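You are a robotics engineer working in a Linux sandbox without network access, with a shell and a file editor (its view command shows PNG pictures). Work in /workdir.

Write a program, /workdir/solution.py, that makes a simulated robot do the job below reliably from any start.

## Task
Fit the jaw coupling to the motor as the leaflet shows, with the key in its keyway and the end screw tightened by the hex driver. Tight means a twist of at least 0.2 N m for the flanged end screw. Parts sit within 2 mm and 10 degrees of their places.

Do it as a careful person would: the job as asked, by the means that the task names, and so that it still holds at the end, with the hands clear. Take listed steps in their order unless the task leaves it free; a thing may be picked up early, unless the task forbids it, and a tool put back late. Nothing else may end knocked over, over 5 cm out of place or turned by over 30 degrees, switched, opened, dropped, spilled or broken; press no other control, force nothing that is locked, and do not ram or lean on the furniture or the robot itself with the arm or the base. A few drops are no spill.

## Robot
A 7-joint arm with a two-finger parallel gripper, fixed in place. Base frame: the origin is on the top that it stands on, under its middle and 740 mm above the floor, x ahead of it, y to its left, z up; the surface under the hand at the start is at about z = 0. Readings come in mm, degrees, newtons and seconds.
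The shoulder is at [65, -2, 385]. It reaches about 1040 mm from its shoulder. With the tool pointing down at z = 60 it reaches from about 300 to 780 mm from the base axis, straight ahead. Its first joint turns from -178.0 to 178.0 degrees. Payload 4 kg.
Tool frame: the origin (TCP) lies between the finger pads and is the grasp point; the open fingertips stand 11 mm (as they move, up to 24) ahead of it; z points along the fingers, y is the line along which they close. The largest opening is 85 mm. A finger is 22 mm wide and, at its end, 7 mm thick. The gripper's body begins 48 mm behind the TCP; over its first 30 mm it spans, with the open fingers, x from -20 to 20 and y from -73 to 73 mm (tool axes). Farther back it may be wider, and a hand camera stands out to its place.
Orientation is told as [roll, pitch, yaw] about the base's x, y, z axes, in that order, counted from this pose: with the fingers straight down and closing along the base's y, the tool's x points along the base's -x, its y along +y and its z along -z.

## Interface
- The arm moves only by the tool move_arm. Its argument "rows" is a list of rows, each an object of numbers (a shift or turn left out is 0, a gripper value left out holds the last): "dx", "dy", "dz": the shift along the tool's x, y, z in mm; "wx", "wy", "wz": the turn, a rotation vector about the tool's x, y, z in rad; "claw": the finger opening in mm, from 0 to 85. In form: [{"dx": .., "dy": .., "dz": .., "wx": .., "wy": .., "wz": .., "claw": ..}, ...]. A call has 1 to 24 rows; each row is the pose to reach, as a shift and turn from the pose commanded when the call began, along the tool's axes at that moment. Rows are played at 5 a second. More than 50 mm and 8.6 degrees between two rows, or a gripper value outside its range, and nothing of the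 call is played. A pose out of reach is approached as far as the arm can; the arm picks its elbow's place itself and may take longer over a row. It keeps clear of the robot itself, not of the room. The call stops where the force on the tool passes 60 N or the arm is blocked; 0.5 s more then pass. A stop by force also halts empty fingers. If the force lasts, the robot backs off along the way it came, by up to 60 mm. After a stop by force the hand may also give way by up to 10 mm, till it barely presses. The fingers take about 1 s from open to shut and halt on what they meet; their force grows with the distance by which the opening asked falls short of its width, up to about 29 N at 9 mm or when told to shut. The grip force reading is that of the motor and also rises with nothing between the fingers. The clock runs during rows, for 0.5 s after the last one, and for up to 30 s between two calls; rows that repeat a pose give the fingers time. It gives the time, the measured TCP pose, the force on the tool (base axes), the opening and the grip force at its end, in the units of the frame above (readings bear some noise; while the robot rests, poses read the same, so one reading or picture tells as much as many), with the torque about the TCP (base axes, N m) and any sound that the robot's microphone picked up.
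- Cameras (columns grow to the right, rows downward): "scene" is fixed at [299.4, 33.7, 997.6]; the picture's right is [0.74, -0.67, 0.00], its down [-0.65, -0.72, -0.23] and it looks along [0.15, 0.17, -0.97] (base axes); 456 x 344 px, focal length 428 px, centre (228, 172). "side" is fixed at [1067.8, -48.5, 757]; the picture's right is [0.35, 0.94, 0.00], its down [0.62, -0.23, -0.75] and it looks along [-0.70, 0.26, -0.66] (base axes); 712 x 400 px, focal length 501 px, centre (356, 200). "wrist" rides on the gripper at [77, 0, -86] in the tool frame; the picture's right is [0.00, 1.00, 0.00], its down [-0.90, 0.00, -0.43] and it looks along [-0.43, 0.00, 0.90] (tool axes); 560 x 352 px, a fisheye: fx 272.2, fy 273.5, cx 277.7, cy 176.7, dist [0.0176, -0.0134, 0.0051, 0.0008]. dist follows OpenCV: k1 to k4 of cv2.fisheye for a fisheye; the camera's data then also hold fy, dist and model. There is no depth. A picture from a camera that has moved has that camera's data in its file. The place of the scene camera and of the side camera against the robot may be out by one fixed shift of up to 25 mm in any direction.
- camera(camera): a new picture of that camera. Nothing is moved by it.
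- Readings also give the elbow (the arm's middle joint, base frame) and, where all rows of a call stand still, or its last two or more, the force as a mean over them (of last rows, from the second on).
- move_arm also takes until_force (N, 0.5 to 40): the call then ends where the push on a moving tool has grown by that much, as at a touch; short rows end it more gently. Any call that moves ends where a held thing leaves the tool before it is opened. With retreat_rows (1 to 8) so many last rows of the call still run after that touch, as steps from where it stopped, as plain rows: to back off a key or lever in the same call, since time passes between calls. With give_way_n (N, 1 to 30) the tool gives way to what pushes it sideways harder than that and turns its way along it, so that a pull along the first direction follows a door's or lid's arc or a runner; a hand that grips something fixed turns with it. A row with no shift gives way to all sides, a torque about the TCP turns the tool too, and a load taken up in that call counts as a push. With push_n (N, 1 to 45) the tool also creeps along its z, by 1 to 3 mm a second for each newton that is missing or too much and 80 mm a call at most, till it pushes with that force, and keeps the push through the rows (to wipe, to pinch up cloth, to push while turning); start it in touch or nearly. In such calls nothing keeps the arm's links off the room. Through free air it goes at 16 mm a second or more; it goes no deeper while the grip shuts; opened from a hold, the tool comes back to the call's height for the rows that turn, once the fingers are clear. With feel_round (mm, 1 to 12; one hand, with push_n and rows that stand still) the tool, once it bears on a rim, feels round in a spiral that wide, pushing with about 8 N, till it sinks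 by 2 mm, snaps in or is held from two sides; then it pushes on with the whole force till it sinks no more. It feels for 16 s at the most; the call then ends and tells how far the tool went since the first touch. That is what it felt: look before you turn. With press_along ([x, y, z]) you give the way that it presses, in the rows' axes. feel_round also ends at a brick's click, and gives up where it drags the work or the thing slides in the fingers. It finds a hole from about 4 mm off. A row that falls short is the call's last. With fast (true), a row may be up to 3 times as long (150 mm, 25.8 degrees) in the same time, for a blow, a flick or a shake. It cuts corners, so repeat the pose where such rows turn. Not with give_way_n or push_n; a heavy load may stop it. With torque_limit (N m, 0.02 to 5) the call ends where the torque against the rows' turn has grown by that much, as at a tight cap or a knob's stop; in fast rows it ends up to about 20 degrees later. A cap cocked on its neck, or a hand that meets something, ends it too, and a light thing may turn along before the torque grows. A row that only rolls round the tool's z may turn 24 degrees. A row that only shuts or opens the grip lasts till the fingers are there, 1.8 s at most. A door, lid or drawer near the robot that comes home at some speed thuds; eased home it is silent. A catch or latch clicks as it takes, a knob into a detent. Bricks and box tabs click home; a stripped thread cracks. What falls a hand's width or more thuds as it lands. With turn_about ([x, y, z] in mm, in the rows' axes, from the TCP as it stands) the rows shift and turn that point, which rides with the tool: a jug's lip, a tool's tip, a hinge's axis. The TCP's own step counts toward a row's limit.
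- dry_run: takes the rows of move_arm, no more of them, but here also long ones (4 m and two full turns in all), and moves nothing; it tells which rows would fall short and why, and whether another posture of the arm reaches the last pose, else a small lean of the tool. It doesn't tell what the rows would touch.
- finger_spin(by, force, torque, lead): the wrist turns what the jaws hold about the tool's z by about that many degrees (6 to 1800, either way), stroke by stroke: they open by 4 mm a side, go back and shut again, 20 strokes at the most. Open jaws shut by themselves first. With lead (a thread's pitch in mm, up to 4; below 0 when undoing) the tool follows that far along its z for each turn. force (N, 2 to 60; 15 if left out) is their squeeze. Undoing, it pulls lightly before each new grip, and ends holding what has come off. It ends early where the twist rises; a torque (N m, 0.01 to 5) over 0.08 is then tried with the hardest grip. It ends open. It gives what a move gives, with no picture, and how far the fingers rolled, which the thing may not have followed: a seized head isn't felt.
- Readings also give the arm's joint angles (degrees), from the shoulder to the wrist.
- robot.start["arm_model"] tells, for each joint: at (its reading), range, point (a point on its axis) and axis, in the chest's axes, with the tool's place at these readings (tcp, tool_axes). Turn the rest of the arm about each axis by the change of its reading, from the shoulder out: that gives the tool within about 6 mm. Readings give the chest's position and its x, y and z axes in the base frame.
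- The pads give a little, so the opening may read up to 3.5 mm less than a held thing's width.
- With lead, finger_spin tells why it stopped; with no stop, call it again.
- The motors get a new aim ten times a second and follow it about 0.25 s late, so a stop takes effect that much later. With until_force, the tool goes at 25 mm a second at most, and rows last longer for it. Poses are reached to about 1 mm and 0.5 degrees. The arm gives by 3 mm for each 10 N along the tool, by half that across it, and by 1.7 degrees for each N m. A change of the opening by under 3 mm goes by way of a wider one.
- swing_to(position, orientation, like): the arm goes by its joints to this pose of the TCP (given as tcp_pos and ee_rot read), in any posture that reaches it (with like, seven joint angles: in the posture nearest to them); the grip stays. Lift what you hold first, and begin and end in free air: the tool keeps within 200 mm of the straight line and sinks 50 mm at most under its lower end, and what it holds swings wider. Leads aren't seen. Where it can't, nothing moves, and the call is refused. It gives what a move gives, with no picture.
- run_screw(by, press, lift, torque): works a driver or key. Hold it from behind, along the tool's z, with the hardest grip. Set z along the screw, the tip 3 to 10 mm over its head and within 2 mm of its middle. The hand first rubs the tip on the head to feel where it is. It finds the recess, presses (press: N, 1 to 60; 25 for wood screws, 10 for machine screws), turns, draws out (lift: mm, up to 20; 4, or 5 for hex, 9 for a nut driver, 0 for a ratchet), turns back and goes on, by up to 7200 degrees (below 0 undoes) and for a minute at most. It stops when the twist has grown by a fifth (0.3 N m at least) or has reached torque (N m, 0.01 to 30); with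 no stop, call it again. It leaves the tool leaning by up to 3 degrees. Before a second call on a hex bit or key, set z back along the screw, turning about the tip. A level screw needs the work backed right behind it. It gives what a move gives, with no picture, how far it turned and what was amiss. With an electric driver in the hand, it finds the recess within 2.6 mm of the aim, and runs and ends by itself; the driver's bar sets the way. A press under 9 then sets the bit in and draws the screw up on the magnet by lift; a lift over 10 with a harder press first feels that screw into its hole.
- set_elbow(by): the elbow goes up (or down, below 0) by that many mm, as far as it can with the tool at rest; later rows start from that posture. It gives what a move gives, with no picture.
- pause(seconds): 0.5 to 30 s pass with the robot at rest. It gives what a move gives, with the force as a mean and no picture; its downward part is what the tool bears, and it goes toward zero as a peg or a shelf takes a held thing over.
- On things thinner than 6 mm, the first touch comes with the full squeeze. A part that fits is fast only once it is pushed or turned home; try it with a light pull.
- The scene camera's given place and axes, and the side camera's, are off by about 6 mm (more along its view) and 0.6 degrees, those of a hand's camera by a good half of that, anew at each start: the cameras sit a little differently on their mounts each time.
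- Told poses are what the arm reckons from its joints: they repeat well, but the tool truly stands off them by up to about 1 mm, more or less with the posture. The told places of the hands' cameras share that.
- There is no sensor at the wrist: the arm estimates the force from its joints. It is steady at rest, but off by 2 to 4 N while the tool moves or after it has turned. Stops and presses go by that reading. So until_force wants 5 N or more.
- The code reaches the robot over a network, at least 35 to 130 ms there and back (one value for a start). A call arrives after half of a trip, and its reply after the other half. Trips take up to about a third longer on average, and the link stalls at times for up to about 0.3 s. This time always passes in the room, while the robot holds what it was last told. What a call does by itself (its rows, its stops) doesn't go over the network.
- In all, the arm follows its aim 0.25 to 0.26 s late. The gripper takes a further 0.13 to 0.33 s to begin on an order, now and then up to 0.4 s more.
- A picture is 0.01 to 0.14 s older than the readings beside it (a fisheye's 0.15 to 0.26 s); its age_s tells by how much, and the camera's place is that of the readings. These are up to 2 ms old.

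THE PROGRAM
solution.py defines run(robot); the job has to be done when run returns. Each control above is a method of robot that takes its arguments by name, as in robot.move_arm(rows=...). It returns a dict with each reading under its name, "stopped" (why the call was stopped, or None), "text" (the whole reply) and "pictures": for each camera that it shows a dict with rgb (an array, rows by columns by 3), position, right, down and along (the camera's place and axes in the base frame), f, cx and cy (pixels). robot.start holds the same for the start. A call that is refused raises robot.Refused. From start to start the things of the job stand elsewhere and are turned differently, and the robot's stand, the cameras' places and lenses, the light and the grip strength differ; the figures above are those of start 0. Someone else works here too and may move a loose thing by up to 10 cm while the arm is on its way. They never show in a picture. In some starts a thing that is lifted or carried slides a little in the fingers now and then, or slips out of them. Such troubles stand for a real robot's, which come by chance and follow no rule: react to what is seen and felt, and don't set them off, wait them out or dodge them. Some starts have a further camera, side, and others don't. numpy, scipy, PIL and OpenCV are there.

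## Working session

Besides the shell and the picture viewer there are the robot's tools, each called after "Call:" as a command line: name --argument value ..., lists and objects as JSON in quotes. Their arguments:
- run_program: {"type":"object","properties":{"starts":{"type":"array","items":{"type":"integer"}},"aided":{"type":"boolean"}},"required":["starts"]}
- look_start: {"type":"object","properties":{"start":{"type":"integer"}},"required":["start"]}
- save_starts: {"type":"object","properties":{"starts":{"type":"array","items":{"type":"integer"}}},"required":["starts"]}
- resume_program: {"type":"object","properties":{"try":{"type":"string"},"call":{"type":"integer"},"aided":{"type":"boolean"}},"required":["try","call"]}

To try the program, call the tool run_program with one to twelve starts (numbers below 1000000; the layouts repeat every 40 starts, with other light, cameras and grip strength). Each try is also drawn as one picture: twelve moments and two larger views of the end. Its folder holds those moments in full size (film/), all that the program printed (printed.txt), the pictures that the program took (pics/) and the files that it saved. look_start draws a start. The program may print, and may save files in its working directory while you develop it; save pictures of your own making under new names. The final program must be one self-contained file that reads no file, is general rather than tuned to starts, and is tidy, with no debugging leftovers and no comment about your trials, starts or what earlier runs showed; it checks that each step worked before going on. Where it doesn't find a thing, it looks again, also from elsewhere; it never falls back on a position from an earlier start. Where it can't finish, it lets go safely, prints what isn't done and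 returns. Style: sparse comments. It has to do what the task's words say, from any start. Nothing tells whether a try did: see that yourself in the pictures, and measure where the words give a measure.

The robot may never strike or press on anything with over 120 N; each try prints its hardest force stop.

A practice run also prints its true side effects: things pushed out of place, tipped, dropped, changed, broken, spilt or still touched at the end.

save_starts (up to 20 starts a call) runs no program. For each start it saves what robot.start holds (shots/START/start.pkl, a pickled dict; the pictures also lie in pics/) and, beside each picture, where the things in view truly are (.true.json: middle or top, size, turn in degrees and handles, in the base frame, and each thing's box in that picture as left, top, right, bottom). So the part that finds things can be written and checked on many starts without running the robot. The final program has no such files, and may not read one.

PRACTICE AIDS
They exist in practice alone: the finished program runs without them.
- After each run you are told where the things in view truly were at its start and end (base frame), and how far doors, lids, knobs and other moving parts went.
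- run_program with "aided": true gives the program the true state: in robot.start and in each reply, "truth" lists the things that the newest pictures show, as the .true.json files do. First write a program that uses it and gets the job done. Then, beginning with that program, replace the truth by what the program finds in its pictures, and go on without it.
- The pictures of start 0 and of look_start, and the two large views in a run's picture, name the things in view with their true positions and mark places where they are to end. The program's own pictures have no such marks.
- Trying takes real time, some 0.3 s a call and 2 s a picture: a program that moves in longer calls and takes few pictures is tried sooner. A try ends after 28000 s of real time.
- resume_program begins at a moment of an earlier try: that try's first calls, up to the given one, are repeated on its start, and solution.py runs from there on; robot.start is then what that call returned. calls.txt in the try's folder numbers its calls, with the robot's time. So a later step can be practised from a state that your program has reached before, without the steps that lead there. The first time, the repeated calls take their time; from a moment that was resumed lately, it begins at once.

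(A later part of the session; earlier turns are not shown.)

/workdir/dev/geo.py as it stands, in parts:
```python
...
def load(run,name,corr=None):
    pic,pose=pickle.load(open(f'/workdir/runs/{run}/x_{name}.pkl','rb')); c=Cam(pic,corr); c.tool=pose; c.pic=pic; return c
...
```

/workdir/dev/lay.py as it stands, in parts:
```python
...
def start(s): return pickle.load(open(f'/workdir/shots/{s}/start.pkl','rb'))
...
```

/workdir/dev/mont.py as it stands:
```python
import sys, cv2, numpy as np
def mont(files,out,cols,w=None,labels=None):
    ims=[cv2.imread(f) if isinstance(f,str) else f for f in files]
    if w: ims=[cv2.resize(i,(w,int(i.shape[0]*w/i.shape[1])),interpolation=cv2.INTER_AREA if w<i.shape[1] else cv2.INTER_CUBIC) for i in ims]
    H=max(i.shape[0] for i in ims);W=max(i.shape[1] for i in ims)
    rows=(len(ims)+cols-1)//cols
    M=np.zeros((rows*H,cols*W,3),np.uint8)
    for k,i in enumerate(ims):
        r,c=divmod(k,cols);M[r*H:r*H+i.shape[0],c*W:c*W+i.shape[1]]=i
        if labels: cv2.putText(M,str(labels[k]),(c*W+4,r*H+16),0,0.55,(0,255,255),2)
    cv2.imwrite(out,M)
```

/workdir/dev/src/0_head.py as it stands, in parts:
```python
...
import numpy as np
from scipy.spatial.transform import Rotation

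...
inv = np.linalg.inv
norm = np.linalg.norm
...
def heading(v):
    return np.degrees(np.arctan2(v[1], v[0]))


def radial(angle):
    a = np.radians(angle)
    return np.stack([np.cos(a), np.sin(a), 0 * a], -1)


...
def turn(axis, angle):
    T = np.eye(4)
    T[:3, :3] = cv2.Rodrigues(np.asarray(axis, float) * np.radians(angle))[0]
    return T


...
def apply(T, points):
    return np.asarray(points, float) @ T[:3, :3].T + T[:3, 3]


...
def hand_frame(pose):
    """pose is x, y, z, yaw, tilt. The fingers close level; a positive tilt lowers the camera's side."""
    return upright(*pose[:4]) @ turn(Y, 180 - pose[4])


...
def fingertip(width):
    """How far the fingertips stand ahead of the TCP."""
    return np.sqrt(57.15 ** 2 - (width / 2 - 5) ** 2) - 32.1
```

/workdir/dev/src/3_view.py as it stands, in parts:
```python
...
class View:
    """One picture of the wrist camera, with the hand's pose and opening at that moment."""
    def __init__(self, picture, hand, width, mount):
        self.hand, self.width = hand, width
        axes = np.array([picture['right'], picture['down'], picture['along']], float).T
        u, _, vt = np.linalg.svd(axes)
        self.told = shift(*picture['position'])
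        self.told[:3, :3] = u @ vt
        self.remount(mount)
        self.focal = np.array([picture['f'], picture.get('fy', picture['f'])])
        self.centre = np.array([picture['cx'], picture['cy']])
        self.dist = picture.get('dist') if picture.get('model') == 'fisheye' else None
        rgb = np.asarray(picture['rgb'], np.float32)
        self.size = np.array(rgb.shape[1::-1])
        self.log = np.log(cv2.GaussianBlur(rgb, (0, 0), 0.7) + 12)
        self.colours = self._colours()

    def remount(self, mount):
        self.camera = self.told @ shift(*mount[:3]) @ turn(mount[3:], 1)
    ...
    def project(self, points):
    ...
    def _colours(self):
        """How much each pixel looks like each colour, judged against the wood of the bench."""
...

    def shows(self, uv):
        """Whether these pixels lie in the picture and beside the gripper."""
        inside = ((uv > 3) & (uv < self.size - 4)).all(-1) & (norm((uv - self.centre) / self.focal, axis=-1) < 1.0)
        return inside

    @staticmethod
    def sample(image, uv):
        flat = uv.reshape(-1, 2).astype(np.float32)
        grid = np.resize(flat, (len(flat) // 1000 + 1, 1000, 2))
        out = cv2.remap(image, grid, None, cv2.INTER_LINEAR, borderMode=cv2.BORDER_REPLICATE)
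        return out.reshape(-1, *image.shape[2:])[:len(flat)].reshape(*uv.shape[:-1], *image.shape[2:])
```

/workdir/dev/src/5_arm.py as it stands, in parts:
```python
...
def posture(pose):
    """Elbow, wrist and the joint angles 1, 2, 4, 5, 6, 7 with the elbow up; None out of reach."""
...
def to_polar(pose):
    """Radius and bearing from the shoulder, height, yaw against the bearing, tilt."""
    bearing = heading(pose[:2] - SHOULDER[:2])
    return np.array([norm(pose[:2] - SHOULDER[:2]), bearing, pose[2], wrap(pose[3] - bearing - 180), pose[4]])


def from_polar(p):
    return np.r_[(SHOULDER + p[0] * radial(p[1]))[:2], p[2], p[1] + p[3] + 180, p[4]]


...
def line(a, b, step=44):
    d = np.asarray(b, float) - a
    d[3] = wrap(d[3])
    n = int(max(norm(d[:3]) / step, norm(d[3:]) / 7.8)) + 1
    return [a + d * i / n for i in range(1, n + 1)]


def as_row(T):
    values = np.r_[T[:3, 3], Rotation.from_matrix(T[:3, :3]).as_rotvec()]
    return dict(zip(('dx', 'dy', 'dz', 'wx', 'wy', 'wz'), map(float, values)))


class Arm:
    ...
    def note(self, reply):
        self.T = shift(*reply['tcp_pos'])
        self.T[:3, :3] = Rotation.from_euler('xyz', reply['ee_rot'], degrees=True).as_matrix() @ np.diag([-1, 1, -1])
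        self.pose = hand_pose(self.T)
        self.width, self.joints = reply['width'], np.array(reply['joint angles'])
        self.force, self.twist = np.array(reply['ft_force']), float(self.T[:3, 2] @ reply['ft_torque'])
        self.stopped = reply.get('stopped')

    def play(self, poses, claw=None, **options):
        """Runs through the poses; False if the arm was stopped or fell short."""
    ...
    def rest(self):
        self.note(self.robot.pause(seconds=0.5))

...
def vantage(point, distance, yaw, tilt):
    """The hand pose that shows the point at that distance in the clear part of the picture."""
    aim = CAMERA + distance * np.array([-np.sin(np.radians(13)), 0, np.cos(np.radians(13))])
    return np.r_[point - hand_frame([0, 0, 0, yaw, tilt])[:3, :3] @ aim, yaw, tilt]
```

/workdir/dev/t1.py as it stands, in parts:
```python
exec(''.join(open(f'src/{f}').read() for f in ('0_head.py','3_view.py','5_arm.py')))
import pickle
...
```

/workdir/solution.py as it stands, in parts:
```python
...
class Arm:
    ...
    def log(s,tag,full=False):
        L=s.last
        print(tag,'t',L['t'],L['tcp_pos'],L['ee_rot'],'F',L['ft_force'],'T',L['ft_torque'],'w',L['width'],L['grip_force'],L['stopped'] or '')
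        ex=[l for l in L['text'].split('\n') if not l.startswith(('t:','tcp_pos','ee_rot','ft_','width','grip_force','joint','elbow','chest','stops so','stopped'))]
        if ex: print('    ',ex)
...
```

View /tmp/m1.png

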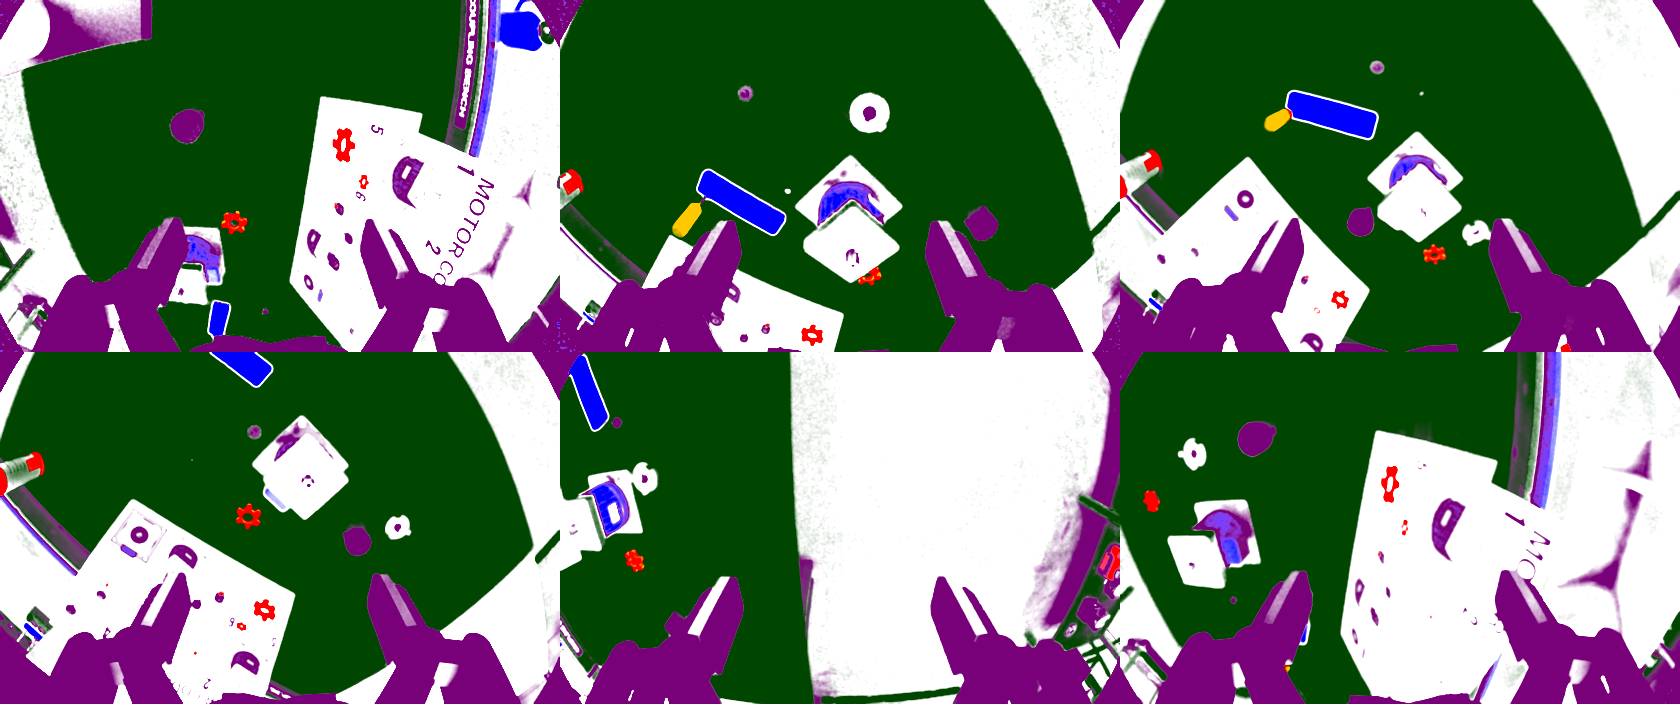

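```bash
cd /workdir/dev/src && sed -i 's/^from scipy.spatial.transform import Rotation/from scipy.spatial import ConvexHull\nfrom scipy.spatial.transform import Rotation/' 0_head.py && cat > 1_shape.py <<'EOF'

# ---------------------------------------------------------------- shapes

def box(x0, x1, y0, y1):
    return np.array([(x1, y1), (x0, y1), (x0, y0), (x1, y0)], float)


def square(half):
    return box(-half, half, -half, half)


def polygon(radius, corners, start=0.0):
    return radius * radial(start + np.arange(corners) * 360 / corners)[:, :2]


def rotated(outline, angle):
    return np.asarray(outline, float) @ turn(Z, angle)[:2, :2].T


def at_height(outline, z):
    return np.c_[outline, np.full(len(outline), z)]


class Shape:
    """Convex pieces for hiding and for clearance, and the edges that show in a picture."""

    def __init__(self, spacing):
        self.spacing = spacing
        self.hulls, self.rounds = [], []
        self.points, self.edges = np.zeros((0, 3)), np.zeros((0, 6))

    def _along(self, a, b):
        a, b = np.array(a, float), np.array(b, float)
        n = int(norm(b - a) / self.spacing) + 1
        return np.c_[a + (b - a) * (np.arange(n)[:, None] + 1) / (n + 1), np.tile((b - a) / norm(b - a), (n, 1))]

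    def edge(self, *corners):
        self.edges = np.vstack([self.edges] + [self._along(a, b) for a, b in zip(corners, corners[1:])])

    def rim(self, outline, z):
        self.edge(*at_height(np.vstack([outline, outline[:1]]), z))

    def circle(self, radius, z, start=0, end=360):
        n = max(int(np.radians(end - start) * radius / self.spacing), 10)
        angles = start + (end - start) * (np.arange(n) + 0.5) / n
        self.edges = np.vstack([self.edges, np.c_[radius * radial(angles) + z * Z, radial(angles + 90)]])

    def solid(self, bottom, top):
        corners = np.vstack([bottom, top])
        self.hulls.append(np.unique(ConvexHull(corners).equations.round(4), axis=0))
        pairs = [*zip(bottom, top), *zip(corners, np.vstack([np.roll(bottom, 1, 0), np.roll(top, 1, 0)]))]
        self.points = np.vstack([self.points, corners] + [self._along(a, b)[:, :3] for a, b in pairs])

    def prism(self, outline, low, high, show=''):
        """show names the edges that count in a picture: t(op), b(ottom), s(ides)."""
        self.solid(at_height(outline, low), at_height(outline, high))
        for z in [high] * ('t' in show) + [low] * ('b' in show):
            self.rim(outline, z)
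        for x, y in outline if 's' in show else ():
            self.edge((x, y, low), (x, y, high))

    def disc(self, radius, low, high, show=''):
        self.prism(polygon(radius, 16), low, high)
        for z in [high] * ('t' in show) + [low] * ('b' in show):
            self.circle(radius, z)
        if 's' in show:
            self.rounds.append((radius, low, high))

    def distance(self, points):
        return np.min([(points @ h[:, :3].T + h[:, 3]).max(1) for h in self.hulls], axis=0)

    def hides(self, points, eye, margin=-0.3):
        hidden = np.zeros(len(points), bool)
        for h in self.hulls:
            here = points @ h[:, :3].T + h[:, 3] - margin
            slope = h[:, :3] @ eye + h[:, 3] - margin - here + 1e-9
            crossing = -here / slope
            hidden |= np.where(slope < 0, crossing, 0).max(1).clip(0) < np.where(slope > 0, crossing, 1).min(1).clip(None, 1)
        return hidden

    def seen_from(self, eye):
        edges = [self.edges]
        for radius, low, high in self.rounds:
            if norm(eye[:2]) > radius + 1:
                half = np.degrees(np.arccos(radius / norm(eye[:2])))
                for foot in radius * radial(heading(eye) + np.array([-half, half])):
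                    edges.append(self._along(foot + low * Z, foot + high * Z))
        edges = np.vstack(edges)
        return edges[~self.hides(edges[:, :3], eye)]


@lru_cache(maxsize=None)
def hand_shape(width):
    s = Shape(9)
    pad, tip = width / 2, fingertip(width)
    for side in (1, -1):
        def slab(half, *outline):
            s.solid(*([(x, side * y, z) for y, z in outline] for x in (-half, half)))

        slab(11, (pad, tip), (pad + 7, tip), (pad + 7, tip - 38), (pad, tip - 38))
        slab(11, (pad + 7, tip - 6), (pad + 13, tip - 9), (pad + 14, tip - 38), (pad + 7, tip - 38))
        slab(20, (pad + 1, tip - 38), (pad + 27, tip - 36), (max(pad + 31, 60), tip - 55), (73 - (85 - width) * 0.1, -62),
             (73 - (85 - width) * 0.1, -100), (6, -100), (6, -72))
    s.disc(40, -140, -72)
    s.disc(48, -350, -135)
    s.prism(box(40, 108, -17, 17), -125, -76)
    s.prism(box(35, 80, -47, 47), -190, -140)
    return s


@lru_cache(maxsize=None)
def fingers_shape(width):
    s = Shape(9)
    s.hulls = hand_shape(width).hulls[:7]
    return s

EOF
cat > 2_things.py <<'EOF'

# ---------------------------------------------------------------- the things, each upright on z = 0

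SHAFT_TOP = 144.0


def motor_shape():
    """The keyway faces -y, away from the terminal box."""
    s = Shape(4)
    s.prism(square(63), 0, 11)
    s.disc(49, 11, 95)
    s.prism(square(48), 95, 114)
    s.prism(box(-26, 26, 44, 70), 40, 92)
    s.rim(square(44.1), 116.8)
    s.disc(30.2, 114, 117.5, 't')
    s.disc(9.4, 117, SHAFT_TOP)
    s.circle(9.3, SHAFT_TOP, -60, 240)
    s.circle(3.2, SHAFT_TOP)
    return s


MOTOR = motor_shape()

EOF
python - <<'EOF'
p='3_view.py'; s=open(p).read()
s=s.replace('''        inside = ((uv > 3) & (uv < self.size - 4)).all(-1) & (norm((uv - self.centre) / self.focal, axis=-1) < 1.0)
        return inside
''','''        return self.sample(self.clear, uv) > 0.99
''')
s=s.replace('''        self.size = np.array(rgb.shape[1::-1])
''','')
s=s.replace('''        self.colours = self._colours()
''','''        self.colours = self._colours()
        self.clear = self._clear()
''')
s=s.replace('''    def shows(self, uv):''','''    def _clear(self):
        clear = np.zeros(self.log.shape[:2], np.float32)
        cv2.circle(clear, tuple(map(int, self.centre)), int(self.focal[0]), 1, -1)
        clear[:3] = clear[-3:] = clear[:, :3] = clear[:, -3:] = 0
        for points in hand_shape(round(self.width)).pieces[:7]:
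            outline = cv2.convexHull(self.project(apply(self.hand, points)).round().astype(np.int32))
            cv2.fillPoly(clear, [outline], 0)
        return cv2.erode(clear, np.ones((5, 5)))

    def shows(self, uv):''')
open(p,'w').write(s)
p='1_shape.py'; s=open(p).read()
s=s[:s.index('\n@lru_cache(maxsize=None)\ndef fingers_shape')]
s=s.replace("self.hulls, self.rounds = [], []","self.hulls, self.pieces, self.rounds = [], [], []")
s=s.replace('''        self.points = np.vstack([self.points, corners] + [self._along(a, b)[:, :3] for a, b in pairs])
''','''        self.pieces.append(np.vstack([corners] + [self._along(a, b)[:, :3] for a, b in pairs]))
        self.points = np.vstack(self.pieces)
''')
open(p,'w').write(s)
EOF
cat > 4_find.py <<'EOF'

# ---------------------------------------------------------------- finding things

class Plan:
    """A patch of the bench seen from above: what the views show on level planes over it."""

    def __init__(self, views, centre, half, step):
        self.views, self.step = views, step
        ticks = np.arange(-half, half + step / 2, step)
        self.xy = np.stack(np.meshgrid(ticks, ticks), -1) + centre[:2]
        self.cache = {}

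    def colour(self, name, z):
        """The mean of a colour over the views that show each spot."""
        if z not in self.cache:
            points = np.dstack([self.xy, np.full(self.xy.shape[:2], z)])
            pixels = [v.project(points).astype(np.float32) for v in self.views]
            self.cache[z] = [(uv, v.shows(uv)) for v, uv in zip(self.views, pixels)]
        total = sum(v.sample(v.colours[name], uv) * ok for v, (uv, ok) in zip(self.views, self.cache[z]))
        return total / np.maximum(sum(ok * 1.0 for _, ok in self.cache[z]), 1)

    def ring(self, name, z, inner, outer):
        """The mean of a colour on a ring round each spot."""
        n = int(outer / self.step) + 1
        r = np.hypot(*np.mgrid[-n:n + 1, -n:n + 1]) * self.step
        kernel = ((r >= inner) & (r <= outer)).astype(np.float32)
        return cv2.filter2D(self.colour(name, z).astype(np.float32), -1, kernel / kernel.sum(), borderType=cv2.BORDER_CONSTANT)

    def peaks(self, score, apart, least, most=4):
        score, found = score.copy(), []
        while len(found) < most and score.max() > least:
            at = np.unravel_index(score.argmax(), score.shape)
            found.append((float(score[at]), self.xy[at]))
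            score[norm(self.xy - self.xy[at], axis=-1) < apart] = 0
        return found


def motor_spots(views, centre):
    plan = Plan(views, centre, 450, 5)
    score = plan.ring('grey', 116, 0, 44) * (1 - plan.ring('wood', 8, 0, 58)) * plan.ring('wood', 50, 105, 130) ** 2
    return plan.peaks(score, 80, 0.25)

EOF
cd ..; cat > collect.py <<'EOF'

import pickle
LOG=[]
def keep(robot,arm,tag):
    arm.rest(); r=robot.camera(camera='wrist'); pic=r['pictures']['wrist']
    LOG.append((tag,pic,arm.T.copy(),arm.width,r.get('truth')))
    return View(pic,arm.T,arm.width,arm.mount)
def go(arm,pose):
    ok=arm.play(arc(arm.pose,pose))
    print(ok,pose.round(),arm.pose.round(),arm.joints,None if posture(pose) is None else posture(pose)[2].round())
def run(robot):
    arm=Arm(robot)
    sc=robot.start['pictures']['scene']; p,a=np.array(sc['position']),np.array(sc['along']); hint=p-a*p[2]/a[2]
    b=heading(hint-SHOULDER)
    up=arm.pose.copy(); up[2]=420; arm.play(line(arm.pose,up))
    pose=from_polar([480,b,400,0,-13]); j=posture(pose)[2]
    e=Rotation.from_matrix(hand_frame(pose)[:3,:3]@np.diag([-1,1,-1])).as_euler('xyz',degrees=True)
    arm.note(robot.swing_to(position=list(map(float,pose[:3])),orientation=list(map(float,e)),like=[float(v) for v in (j[0],j[1],0,j[2],0,j[4],j[5])]))
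    print(arm.joints,j)
    v=keep(robot,arm,'find'); spots=motor_spots([v],hint); print(hint,spots)
    M=np.r_[spots[0][1],125]; b=heading(M-SHOULDER); r=norm(M[:2]-SHOULDER[:2])
    go(arm,vantage(M,260,b+180,-13)); keep(robot,arm,'near')
    for rel,tilt,d in((-45,-10,190),(-135,10,190),(45,10,190),(135,-10,190)):
        go(arm,vantage(M,d,b+180+rel,tilt)); keep(robot,arm,'cal')
    print(robot.dry_run(rows=[as_row(inv(arm.T)@hand_frame(from_polar(p))) for p in([500,b,300,0,0],[800,b,30,0,0],[150,0,60,0,0])]))
    for dr,dt in((-220,-160),(-70,-160),(80,-160),(230,-160),(230,160),(80,160),(-70,160),(-220,160)):
        P=M*[1,1,0]+dr*radial(b)+dt*radial(b+90); q=to_polar(vantage(P,390,heading(P-SHOULDER)+180,-13)); q[0]=np.clip(q[0],240,730)
        go(arm,from_polar(q)); keep(robot,arm,'survey')
    pickle.dump(LOG,open('log.pkl','wb'))
EOF
cat src/*.py collect.py > ../solution.py
```

```text
(no output)
```

Call:
run_program --starts '[23,17,33,8]' --aided true

```text
start 23: the program ran to its end; ended at 58 s after 44 calls; force stops 0; side effects: none; picture: runs/018_start23/film.png
truly, at the start (base frame, mm): motor hub middle [838.0, 147.0, 20.0], turned -115.0 degrees; shaft key middle [349.0, 179.0, 12.0], turned 150.0 degrees; coupling spider middle [643.0, 102.0, 8.0], turned -158.0 degrees; pump hub middle [477.0, -12.0, 20.0], turned -109.0 degrees; flanged end screw middle [301.0, 338.0, 11.0], turned -119.0 degrees; hex driver middle [271.0, 61.0, 71.0], turned -165.0 degrees; leaflet middle [561.0, -208.0, 133.0], turned 179.0 degrees; parts block middle [324.0, 76.0, 17.0], turned -165.0 degrees
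truly, at the end (base frame, mm): motor hub middle [838.0, 147.0, 20.0], turned -115.0 degrees; shaft key middle [349.0, 179.0, 12.0], turned 150.0 degrees; coupling spider middle [643.0, 102.0, 8.0], turned -158.0 degrees; pump hub middle [477.0, -12.0, 20.0], turned -109.0 degrees; flanged end screw middle [301.0, 338.0, 11.0], turned -119.0 degrees; hex driver middle [271.0, 61.0, 71.0], turned -165.0 degrees; parts block middle [324.0, 76.0, 17.0], turned -165.0 degrees
es about the base axes)', 'would fall short': 'row 2, 3 (row 2: joint 4 at its end (1 is at the shoulder); short by 85.0 mm and 0.0 degrees; no clear posture reaches the last pose from here; it does with the tool turned by [-21.0, 21.0, 0.0] degrees about the base axes)', 'truth': [{'name': 'motor hub', 'centre': [838.0, 147.0, 20.0], 'size': [55.0, 55.0, 39.0], 'yaw': -115.0, 'tilt': 0, 'foot_top_z': [0.0, 39.0]}, {'name': 'shaft key', 'centre': [349.0, 179.0, 12.0], 'size': [6.0, 6.0, 24.0], 'yaw': 150.0, 'tilt': 0, 'foot_top_z': [0.0, 24.0]}, {'name': 'coupling spider', 'centre': [643.0, 102.0, 8.0], 'size': [53.0, 51.0, 15.0], 'yaw': -158.0, 'tilt': 0, 'foot_top_z': [0.0, 15.0]}, {'name': 'pump hub', 'centre': [477.0, -12.0, 20.0], 'size': [55.0, 55.0, 39.0], 'yaw': -109.0, 'tilt': 0, 'foot_top_z': [0.0, 39.0]}, {'name': 'flanged end screw', 'centre': [301.0, 338.0, 11.0], 'size': [24.0, 24.0, 22.0], 'yaw': -119.0, 'tilt': 0, 'foot_top_z': [0.0, 23.0]}, {'name': 'hex driver', 'centre': [271.0, 61.0, 71.0], 'size': [24.0, 24.0, 134.0], 'yaw': -165.0, 'tilt': 0, 'foot_top_z': [4.0, 138.0]}, {'name': 'parts block', 'centre': [324.0, 76.0, 17.0], 'size': [160.0, 45.0, 34.0], 'yaw': -165.0, 'tilt': 0, 'foot_top_z': [0.0, 34.0]}, {'name': 'leaflet', 'centre': [561.0, -208.0, 133.0], 'size': [420.0, 193.0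, 265.0], 'yaw': 179.0, 'tilt': 0, 'foot_top_z': [0.0, 265.0]}], 'pictures': {}}
True [292. -61. 289. 165. -13.] [ 291.  -61.  289. -195.  -13.] [-25.5  -8.7  -8.7 140.6  -3.1  35.    4.2] [-15.  -9. 141.  -0.  35.  -0.]
True [426. -22. 289. 177. -13.] [ 427.  -21.  289. -183.  -13.] [-17.    9.4 -15.3 122.8   4.8  35.2  -4.8] [ -3.   9. 123.  -0.  35.   0.]
True [568.  21. 289. 182. -13.] [ 568.   21.  289. -178.  -13.] [ -7.8  25.9 -14.3  98.7  10.1  43.3  -8.7] [ 2. 25. 99. -0. 43. -0.]
True [710.  66. 289. 186. -13.] [ 710.   66.  289. -174.  -13.] [ -0.8  44.2 -13.3  64.9  11.   59.5  -6.6] [ 6. 43. 66. -0. 58. -0.]
True [614. 345. 289. 212. -13.] [ 614.  345.  289. -148.  -13.] [ 23.4  44.4 -17.6  65.6  15.1  59.1  -8.9] [32. 43. 66. -0. 58. -0.]
True [474. 294. 289. 215. -13.] [ 474.  294.  288. -145.  -14.] [ 21.7  26.4 -19.6  99.1  14.1  43.1 -12.7] [35. 25. 99. -0. 43. -0.]
True [336. 241. 289. 221. -13.] [ 336.  240.  290. -139.  -13.] [ 18.2  10.  -25.6 122.8   8.2  35.3  -7.7] [ 41.   9. 123.   0.  35.   0.]
True [206. 190. 289. 232. -13.] [ 205.  190.  290. -127.  -13.] [ 18.5  -9.7 -28.2 139.9  -9.7  35.9  13.1] [ 52.  -9. 141.  -0.  35.  -0.]

start 17: the program crashed; ended at 1 s after 2 calls; force stops 0; side effects: none; picture: runs/018_start17/film.png
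truly, at the start (base frame, mm): motor hub middle [13.0, 331.0, 20.0], turned -96.0 degrees; coupling spider middle [172.0, 523.0, 8.0], turned 97.0 degrees; pump hub middle [342.0, 376.0, 20.0], turned 161.0 degrees; flanged end screw middle [72.0, 265.0, 11.0], turned 85.0 degrees; leaflet middle [549.0, 316.0, 133.0], turned -95.0 degrees; hex driver middle [217.0, 93.0, 71.0], turned -103.0 degrees; parts block middle [230.0, 147.0, 17.0], turned -103.0 degrees
truly, at the end (base frame, mm): motor hub middle [13.0, 331.0, 20.0], turned -96.0 degrees; coupling spider middle [172.0, 523.0, 8.0], turned 97.0 degrees; pump hub middle [342.0, 376.0, 20.0], turned 161.0 degrees; flanged end screw middle [72.0, 265.0, 11.0], turned 85.0 degrees; leaflet middle [549.0, 316.0, 133.0], turned -95.0 degrees
Traceback (most recent call last):
  File "solution.py", line 452, in run
    arm.note(robot.swing_to(position=list(map(float,pose[:3])),orientation=list(map(float,e)),like=[float(v) for v in (j[0],j[1],0,j[2],0,j[4],j[5])]))
             ~~~~~~~~~~~~~~^^^^^^^^^^^^^^^^^^^^^^^^^^^^^^^^^^^^^^^^^^^^^^^^^^^^^^^^^^^^^^^^^^^^^^^^^^^^^^^^^^^^^^^^^^^^^^^^^^^^^^^^^^^^^^^^^^^^^^^^^^^
Refused: it found no way there; nothing moved

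start 33: the program ran to its end; ended at 55 s after 44 calls; force stops 0; side effects: none; picture: runs/018_start33/film.png
truly, at the start (base frame, mm): motor hub middle [655.0, 373.0, 20.0], turned 103.0 degrees; coupling spider middle [641.0, 69.0, 8.0], turned 173.0 degrees; pump hub middle [687.0, 288.0, 20.0], turned -135.0 degrees; flanged end screw middle [476.0, 86.0, 11.0], turned 7.0 degrees; hex driver middle [292.0, 2.0, 71.0], turned -131.0 degrees
truly, at the end (base frame, mm): motor hub middle [655.0, 373.0, 20.0], turned 103.0 degrees; shaft key middle [522.0, -29.0, 12.0], turned 69.0 degrees; coupling spider middle [641.0, 69.0, 8.0], turned 173.0 degrees; pump hub middle [687.0, 288.0, 20.0], turned -135.0 degrees; flanged end screw middle [476.0, 86.0, 11.0], turned 7.0 degrees; hex driver middle [292.0, 2.0, 71.0], turned -131.0 degrees; parts block middle [328.0, 44.0, 17.0], turned -131.0 degrees
.0] degrees about the base axes)', 'would fall short': 'row 2, 3 (row 2: joint 4 at its end (1 is at the shoulder); short by 85.0 mm and 0.0 degrees; no clear posture reaches the last pose from here; it does with the tool turned by [-21.0, 21.0, 0.0] degrees about the base axes)', 'truth': [{'name': 'motor hub', 'centre': [655.0, 373.0, 20.0], 'size': [55.0, 55.0, 39.0], 'yaw': 103.0, 'tilt': 0, 'foot_top_z': [0.0, 39.0]}, {'name': 'shaft key', 'centre': [522.0, -29.0, 12.0], 'size': [6.0, 6.0, 24.0], 'yaw': 69.0, 'tilt': 0, 'foot_top_z': [0.0, 24.0]}, {'name': 'coupling spider', 'centre': [641.0, 69.0, 8.0], 'size': [53.0, 51.0, 15.0], 'yaw': 173.0, 'tilt': 0, 'foot_top_z': [0.0, 15.0]}, {'name': 'pump hub', 'centre': [687.0, 288.0, 20.0], 'size': [55.0, 55.0, 39.0], 'yaw': -135.0, 'tilt': 0, 'foot_top_z': [0.0, 39.0]}, {'name':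 'flanged end screw', 'centre': [476.0, 86.0, 11.0], 'size': [24.0, 24.0, 22.0], 'yaw': 7.0, 'tilt': 0, 'foot_top_z': [0.0, 23.0]}, {'name': 'leaflet', 'centre': [796.0, -60.0, 133.0], 'size': [420.0, 193.0, 265.0], 'yaw': -124.0, 'tilt': 0, 'foot_top_z': [0.0, 265.0]}, {'name': 'hex driver', 'centre': [292.0, 2.0, 71.0], 'size': [24.0, 24.0, 134.0], 'yaw': -131.0, 'tilt': 0, 'foot_top_z': [4.0, 138.0]}, {'name': 'parts block', 'centre': [328.0, 44.0, 17.0], 'size': [160.0, 45.0, 34.0], 'yaw': -131.0, 'tilt': 0, 'foot_top_z': [0.0, 34.0]}], 'pictures': {}}
True [327. -46. 289. 170. -13.] [ 327.  -47.  288. -190.  -13.] [-24.4  -3.6 -13.  136.6  -2.3  33.8   3.3] [-10.  -4. 137.   0.  34.   0.]
True [467.  -5. 289. 179. -13.] [ 467.   -4.  288. -181.  -13.] [-14.5  14.6 -16.5 116.4   7.4  36.9  -7.3] [ -1.  14. 117.   0.  37.   0.]
True [609.  41. 289. 184. -13.] [ 609.   42.  287. -176.  -13.] [ -5.7  31.4 -15.2  89.4  11.2  48.   -8.9] [ 4. 30. 91. -0. 47. -0.]
True [751.  88. 289. 187. -13.] [ 750.   87.  289. -173.  -13.] [  1.1  50.5 -15.5  52.6  13.8  65.5  -6.6] [ 7. 49. 53. -0. 64. -0.]
True [651. 367. 289. 212. -13.] [ 652.  367.  288. -148.  -13.] [ 24.7  51.  -18.3  52.3  16.5  65.7  -8.2] [32. 49. 53. -0. 64. -0.]
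True [512. 314. 289. 215. -13.] [ 512.  314.  289. -145.  -13.] [ 20.5  31.9 -22.2  89.9  16.7  48.  -13.4] [35. 30. 91. -0. 47. -0.]
True [373. 260. 289. 220. -13.] [ 373.  260.  288. -140.  -14.] [ 18.3  15.3 -26.3 116.8  13.4  36.6 -13.3] [ 40.  14. 117.   0.  37.   0.]
True [238. 204. 289. 229. -13.] [ 238.  204.  290. -131.  -13.] [ 13.3  -4.1 -32.4 136.1  -5.3  34.4   7.3] [ 49.  -4. 137.   0.  34.   0.]

start 8: the program ran to its end; ended at 60 s after 44 calls; force stops 0; side effects: none; picture: runs/018_start8/film.png
truly, at the start (base frame, mm): motor hub middle [338.0, 281.0, 20.0], turned 106.0 degrees; shaft key middle [590.0, -182.0, 3.0], turned 12.0 degrees; coupling spider middle [378.0, 54.0, 8.0], turned 167.0 degrees; pump hub middle [547.0, 28.0, 20.0], turned 0.0 degrees; flanged end screw middle [513.0, -275.0, 11.0], turned 167.0 degrees; hex driver middle [696.0, -173.0, 71.0], turned -15.0 degrees; parts block middle [643.0, -158.0, 17.0], turned -15.0 degrees
truly, at the end (base frame, mm): motor hub middle [338.0, 281.0, 20.0], turned 106.0 degrees; shaft key middle [590.0, -182.0, 3.0], turned 12.0 degrees; coupling spider middle [378.0, 54.0, 8.0], turned 167.0 degrees; pump hub middle [547.0, 28.0, 20.0], turned 0.0 degrees; flanged end screw middle [513.0, -275.0, 11.0], turned 167.0 degrees; leaflet middle [628.0, 181.0, 133.0], turned -45.0 degrees
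d fall short': 'row 2, 3 (row 2: joint 4 at its end (1 is at the shoulder); short by 85.0 mm and 0.0 degrees; no clear posture reaches the last pose from here; it does with the tool turned by [-21.0, 21.0, 0.0] degrees about the base axes)', 'truth': [{'name': 'motor hub', 'centre': [338.0, 281.0, 20.0], 'size': [55.0, 55.0, 39.0], 'yaw': 106.0, 'tilt': 0, 'foot_top_z': [0.0, 39.0]}, {'name': 'shaft key', 'centre': [590.0, -182.0, 3.0], 'size': [6.0, 6.0, 24.0], 'yaw': 12.0, 'tilt': 90, 'foot_top_z': [0.0, 6.0]}, {'name': 'coupling spider', 'centre': [378.0, 54.0, 8.0], 'size': [53.0, 51.0, 15.0], 'yaw': 167.0, 'tilt': 0, 'foot_top_z': [0.0, 15.0]}, {'name': 'pump hub', 'centre': [547.0, 28.0, 20.0], 'size': [55.0, 55.0, 39.0], 'yaw': 0.0, 'tilt': 0, 'foot_top_z': [0.0, 39.0]}, {'name': 'flanged end screw', 'centre': [513.0, -275.0, 11.0], 'size': [24.0, 24.0, 22.0], 'yaw': 167.0, 'tilt': 0, 'foot_top_z': [0.0, 23.0]}, {'name': 'hex driver', 'centre': [696.0, -173.0, 71.0], 'size': [24.0, 24.0, 134.0], 'yaw': -15.0, 'tilt': 0, 'foot_top_z': [4.0, 138.0]}, {'name': 'parts block', 'centre': [643.0, -158.0, 17.0], 'size': [160.0, 45.0, 34.0], 'yaw': -15.0, 'tilt': 0, 'foot_top_z': [0.0, 34.0]}, {'name': 'leaflet', 'centre': [628.0, 181.0, 133.0], 'size': [420.0, 193.0, 265.0], 'yaw': -45.0, 'tilt': 0, 'foot_top_z': [0.0, 265.0]}], 'pictures': {}}
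True [ 207. -190.  289.  128.  -13.] [ 208. -191.  289. -232.  -13.] [-77.3  -8.8 -20.8 140.2  -7.1  34.8   9.8] [-52.  -9. 141.   0.  35.   0.]
True [ 317. -200.  289.  142.  -13.] [ 316. -201.  289. -218.  -13.] [-66.9   5.2 -30.4 128.4   5.1  34.4  -4.9] [-38.   4. 129.   0.  34.   0.]
True [ 460. -240.  289.  149.  -13.] [ 460. -240.  288. -211.  -13.] [-53.3  23.6 -30.2 105.8  19.3  42.  -17.6] [-31.  20. 107.  -0.  40.  -0.]
True [ 604. -277.  289.  153.  -13.] [ 604. -277.  288. -207.  -13.] [-42.9  41.  -29.4  75.8  24.2  56.1 -16.6] [-27.  37.  77.  -0.  53.  -0.]
True [671.   8. 289. 181. -13.] [ 672.    7.  289. -179.  -13.] [-17.6  42.1 -34.1  75.5  28.   57.1 -18.9] [ 1. 37. 77. -0. 53. -0.]
True [525.  38. 289. 185. -13.] [ 524.   41.  289. -175.  -13.] [-23.6  25.5 -39.3 105.7  25.4  43.4 -23.3] [  5.  20. 107.  -0.  40.  -0.]
True [380.  66. 289. 192. -13.] [ 379.   66.  288. -169.  -14.] [-33.6   6.9 -49.  128.8  11.5  33.7 -12.1] [ 12.   4. 129.   0.  34.   0.]
True [276. 105. 289. 206. -13.] [ 275.  105.  290. -154.  -13.] [-19.3 -10.7 -36.5 139.8 -14.1  36.7  19.2] [ 26.  -9. 141.  -0.  35.  -0.]
```

```bash
ls /workdir/runs
```

```text
002_start1
004_start0
005_start0
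006_start0
007_start0
008_start0
009_start0
010_start0
011_start0
012_start0
013_start0
014_start0
015_start0
016_start0
017_start0
018_start17
018_start23
018_start33
018_start8
```

```bash
cd /workdir; head -c 1500 runs/018_start23/printed.txt; echo; python - <<'EOF'
import pickle
for s in range(40):
    d=pickle.load(open(f'shots/{s}/start.pkl','rb')); j=d['joint angles']
    if abs(j[2])>12 or abs(j[4])>15 or abs(j[6])>160: print(s,j,d['elbow'])
print(d['arm_model']['range'])
EOF
grep -o "'text': .\{0,700\}" runs/018_start23/printed.txt | head -2
```

```text
[18.  15.  -0.5 91.6  0.3 60.4  0.2] [ 1.84535010e+01  1.50386743e+01  9.15667646e+01 -2.59260602e-15
  6.03945611e+01 -1.63171414e-14]
[625.7693773  188.79336338   0.        ] [(0.8414427638053894, array([495.7693773 , 148.79336338]))]
True [443. 131. 284. 199. -13.] [ 443.  131.  284. -161.  -13.] [ 1.740e+01  1.370e+01 -1.400e+00  1.177e+02  1.000e-01  3.560e+01
 -1.000e-01] [ 19.  14. 118.   0.  35.   0.]
True [450. 171. 217. 154. -10.] [ 450.  172.  216. -207.  -10.] [ 43.1  27.3  18.4 113.3  -0.4  34.5 -53.4] [ 30.  27. 113. -14.  36. -67.]
True [503. 164. 229.  64.  10.] [503. 164. 229.  64.  10.] [  36.6   31.7   31.   105.   -33.8   46.1 -103. ] [  15.   30.  104.   12.   40. -123.]
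True [488. 134. 229. 244.  10.] [ 489.  134.  229. -116.   10.] [16.2 35.5 -8.7 93.2 13.2 59.9 33. ] [22. 35. 94. -8. 59. 37.]
True [542. 126. 217. 334. -10.] [542. 126. 216. -26. -10.] [ -9.4  47.8 -37.4  81.5  21.5  66.5 124.1] [ 11.  42.  83.   7.  64. 146.]
{'stopped': None, 'text': 'would fall short: row 2, 3 (row 2: joint 4 at its end (1 is at the shoulder); short by 85.0 mm and 0.0 degrees; no clear posture reaches the last pose from here; it does with the tool turned by [-21.0, 21.0, 0.0] degrees about the base axes)', 'would fall short': 'row 2, 3 (row 2: joint 4 at its end (1 is at the shoulder); short by 85.0 mm and 0.0 degrees; no clear posture reaches the last pose from here; it does with the tool turned by [-21.0, 21.0, 0.0] degrees about the base axes)', 'truth': [{'name': 
2 [39.5, 17.0, 67.9, 100.6, -16.5, 73.6, -147.8] [165.0, 75.2, 785.9]
3 [-14.8, 27.5, 29.7, 77.6, -13.5, 78.4, -135.6] [248.9, -55.9, 757.0]
5 [-9.0, 31.2, -44.1, 74.2, 21.3, 82.8, 146.5] [270.0, -41.2, 746.9]
7 [-33.4, 43.3, -64.7, 85.1, 39.6, 76.7, 145.7] [292.0, -163.8, 694.9]
8 [-11.7, 28.6, 27.6, 82.8, -13.5, 71.9, -139.4] [257.9, -47.0, 753.1]
9 [11.5, 31.4, -29.7, 82.6, 15.9, 70.2, 137.0] [273.0, 37.0, 745.8]
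11 [-28.1, 34.7, -52.2, 79.3, 27.3, 79.1, 155.8] [264.2, -118.1, 734.1]
12 [15.7, 18.6, -24.7, 106.1, 9.1, 57.3, 135.7] [187.9, 30.1, 784.8]
13 [2.2, 34.8, 43.0, 79.8, -23.8, 74.6, -138.1] [304.0, 1.9, 727.9]
14 [-1.7, 32.2, -39.6, 80.8, 20.6, 74.3, 141.0] [280.0, -14.0, 743.0]
18 [9.3, 14.4, 33.0, 92.3, -8.1, 75.6, -155.1] [166.9, 11.0, 792.0]
19 [-22.1, 41.3, -56.7, 83.7, 35.1, 73.9, 142.3] [310.9, -111.2, 703.9]
20 [-28.7, 23.9, -57.6, 93.6, 20.8, 74.0, 147.4] [200.9, -87.0, 772.0]
21 [-4.0, 18.9, -38.5, 93.4, 12.2, 72.0, 143.2] [192.0, -15.9, 784.1]
22 [-38.7, 22.1, 23.1, 79.5, -8.7, 80.1, -118.2] [182.0, -105.0, 773.9]
23 [121.5, -45.5, 80.0, 92.9, 44.9, 95.0, 139.4] [224.0, -246.0, 684.0]
25 [-0.3, 15.8, 36.8, 93.2, -9.8, 74.2, -141.2] [177.9, -7.1, 789.0]
26 [-25.0, 31.3, -64.7, 81.4, 28.2, 84.7, 141.1] [250.2, -98.0, 747.1]
27 [26.9, 24.4, 51.7, 83.4, -19.2, 81.3, -154.9] [223.0, 74.0, 765.7]
28 [21.2, 25.8, 44.9, 93.7, -19.3, 68.6, -152.0] [237.1, 61.0, 761.8]
29 [-0.1, 33.3, -39.3, 80.4, 21.2, 73.8, 139.5] [288.1, -7.0, 738.7]
31 [10.5, 25.2, -7.4, 76.5, 3.2, 78.4, 162.1] [237.3, 27.0, 766.1]
32 [24.0, 19.0, 56.1, 95.2, -16.2, 74.6, -145.0] [193.0, 49.9, 781.0]
33 [-15.9, 31.7, -55.4, 76.2, 25.7, 85.0, 142.5] [266.0, -67.1, 746.0]
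34 [-10.0, 21.5, 28.4, 87.8, -10.5, 73.3, -140.3] [213.9, -32.9, 775.2]
35 [-22.0, 38.1, -54.4, 84.2, 31.5, 73.8, 144.5] [294.1, -103.0, 719.0]
37 [-19.7, 29.7, -48.8, 88.3, 22.9, 72.4, 147.7] [249.9, -75.7, 753.0]
39 [17.4, 24.6, -24.6, 81.0, 10.3, 76.5, 137.6] [226.9, 46.0, 768.0]
[[-175.0, 175.0], [-126.0, 126.0], [-175.0, 175.0], [2.0, 145.0], [-175.0, 175.0], [-117.0, 117.0], [-175.0, 175.0]]
'text': 'would fall short: row 2, 3 (row 2: joint 4 at its end (1 is at the shoulder); short by 85.0 mm and 0.0 degrees; no clear posture reaches the last pose from here; it does with the tool turned by [-21.0, 21.0, 0.0] degrees about the base axes)', 'would fall short': 'row 2, 3 (row 2: joint 4 at its end (1 is at the shoulder); short by 85.0 mm and 0.0 degrees; no clear posture reaches the last pose from here; it does with the tool turned by [-21.0, 21.0, 0.0] degrees about the base axes)', 'truth': [{'name': 'motor hub', 'centre': [838.0, 147.0, 20.0], 'size': [55.0, 55.0, 39.0], 'yaw': -115.0, 'tilt': 0, 'foot_top_z': [0.0, 39.0]}, {'name': 'shaft key', 'centre': [349.0, 179.0, 12.0], 'size': 
```

```bash
cd /workdir/dev; cat > L.py <<'EOF'
import glob,pickle,time,sys
exec(''.join(open(f).read() for f in sorted(glob.glob('/workdir/dev/src/*.py'))))
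from mont import mont
np.set_printoptions(precision=2,suppress=True,linewidth=170)
def load(run,tags=None,mount=np.zeros(6)):
    out=[]
    for tag,pic,T,w,truth in pickle.load(open(f'/workdir/runs/{run}/log.pkl','rb')):
        if tags and tag not in tags: continue
        v=View(pic,T,w,mount); v.tag=tag; v.rgb=pic['rgb']; v.truth={t['name']:t for t in truth or []}; out.append(v)
    return out
def zoom(v,centre,half,size=480,pts=None,gamma=1,col=(0,255,0)):
    k=size/2/half; m=v.project(centre)-half
    im=cv2.warpAffine(np.ascontiguousarray(v.rgb[...,::-1]),np.array([[k,0,-k*m[0]],[0,k,-k*m[1]]]),(size,size),flags=cv2.INTER_CUBIC)
    if gamma!=1: im=(255*(im/255.)**gamma).astype(np.uint8)
    if pts is not None:
        for p in (v.project(pts)-m)*k: cv2.circle(im,(int(round(p[0]*16)),int(round(p[1]*16))),16,col,-1,cv2.LINE_AA,4)
    return im
EOF
python - <<'EOF'
from L import *
V=load('018_start33')
mont([(v.rgb[...,::-1]*(0.5+0.5*v.clear[...,None])+[0,60,0]*(1-v.clear[...,None])).astype(np.uint8) for v in V[:12]],'/tmp/m1.png',4,w=480)
EOF
```

```text
(no output)
```

View /tmp/m1.png

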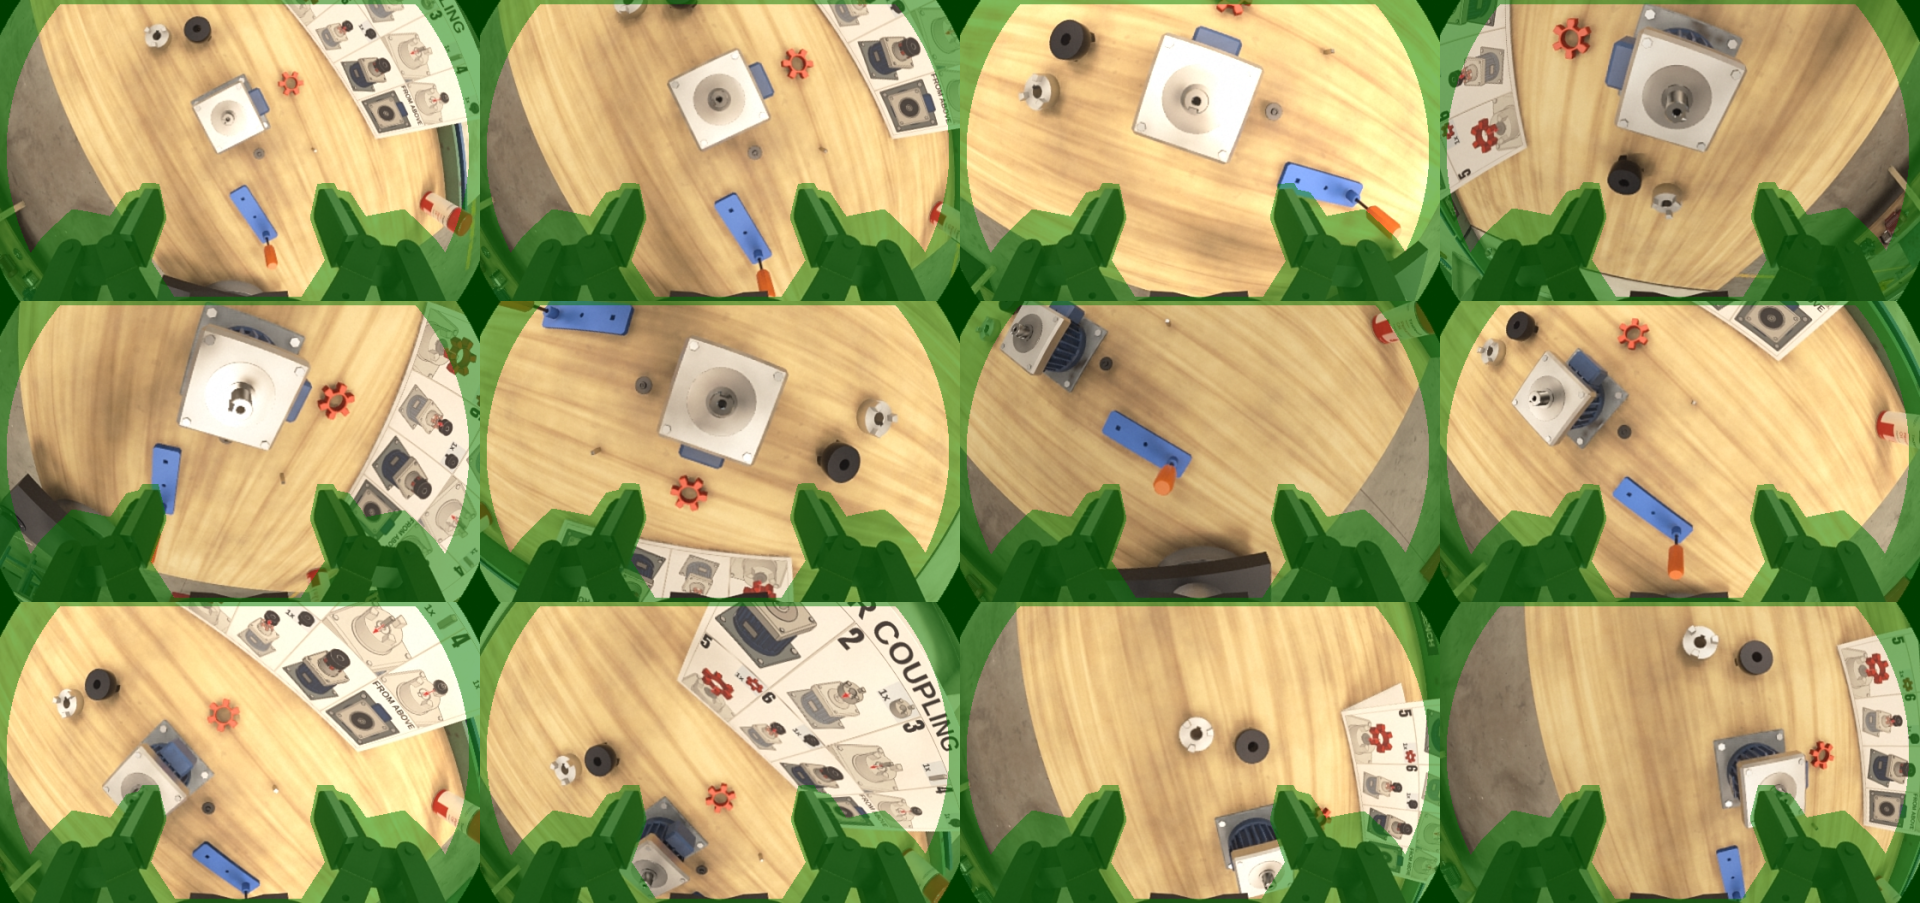

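```bash
cd /workdir/dev; python - <<'EOF'
p='src/3_view.py'; s=open(p).read()
s=s.replace("clear[:3] = clear[-3:] =","clear[:3] = clear[-16:] =").replace("pieces[:7]","pieces[:6]")
open(p,'w').write(s)
p='collect.py'; s=open(p).read()
s=s.replace("import pickle\n","import pickle,builtins\nOUT=open('dbg.txt','w')\ndef print(*a): builtins.print(*a,file=OUT,flush=True)\n")
a=s.index("    pose=from_polar([480"); b=s.index("    print(arm.joints,j)")
s=s[:a]+'''    for bb in (np.clip(b,-45,45),0):
        pose=from_polar([480,bb,400,0,-13]); j=posture(pose)[2]
        e=Rotation.from_matrix(hand_frame(pose)[:3,:3]@np.diag([-1,1,-1])).as_euler('xyz',degrees=True)
        try:
            arm.note(robot.swing_to(position=list(map(float,pose[:3])),orientation=list(map(float,e)),like=[float(v) for v in (j[0],j[1],0,j[2],0,j[4],j[5])])); break
        except robot.Refused as x: print('refused',bb,x)
    go(arm,from_polar([480,b,400,0,-13]))
'''+s[b:]
a=s.index("    print(robot.dry_run"); b=s.index("    for dr,dt")
s=s[:a]+s[b:]
open(p,'w').write(s)
EOF
cat src/*.py collect.py > ../solution.py
```

```text
(no output)
```

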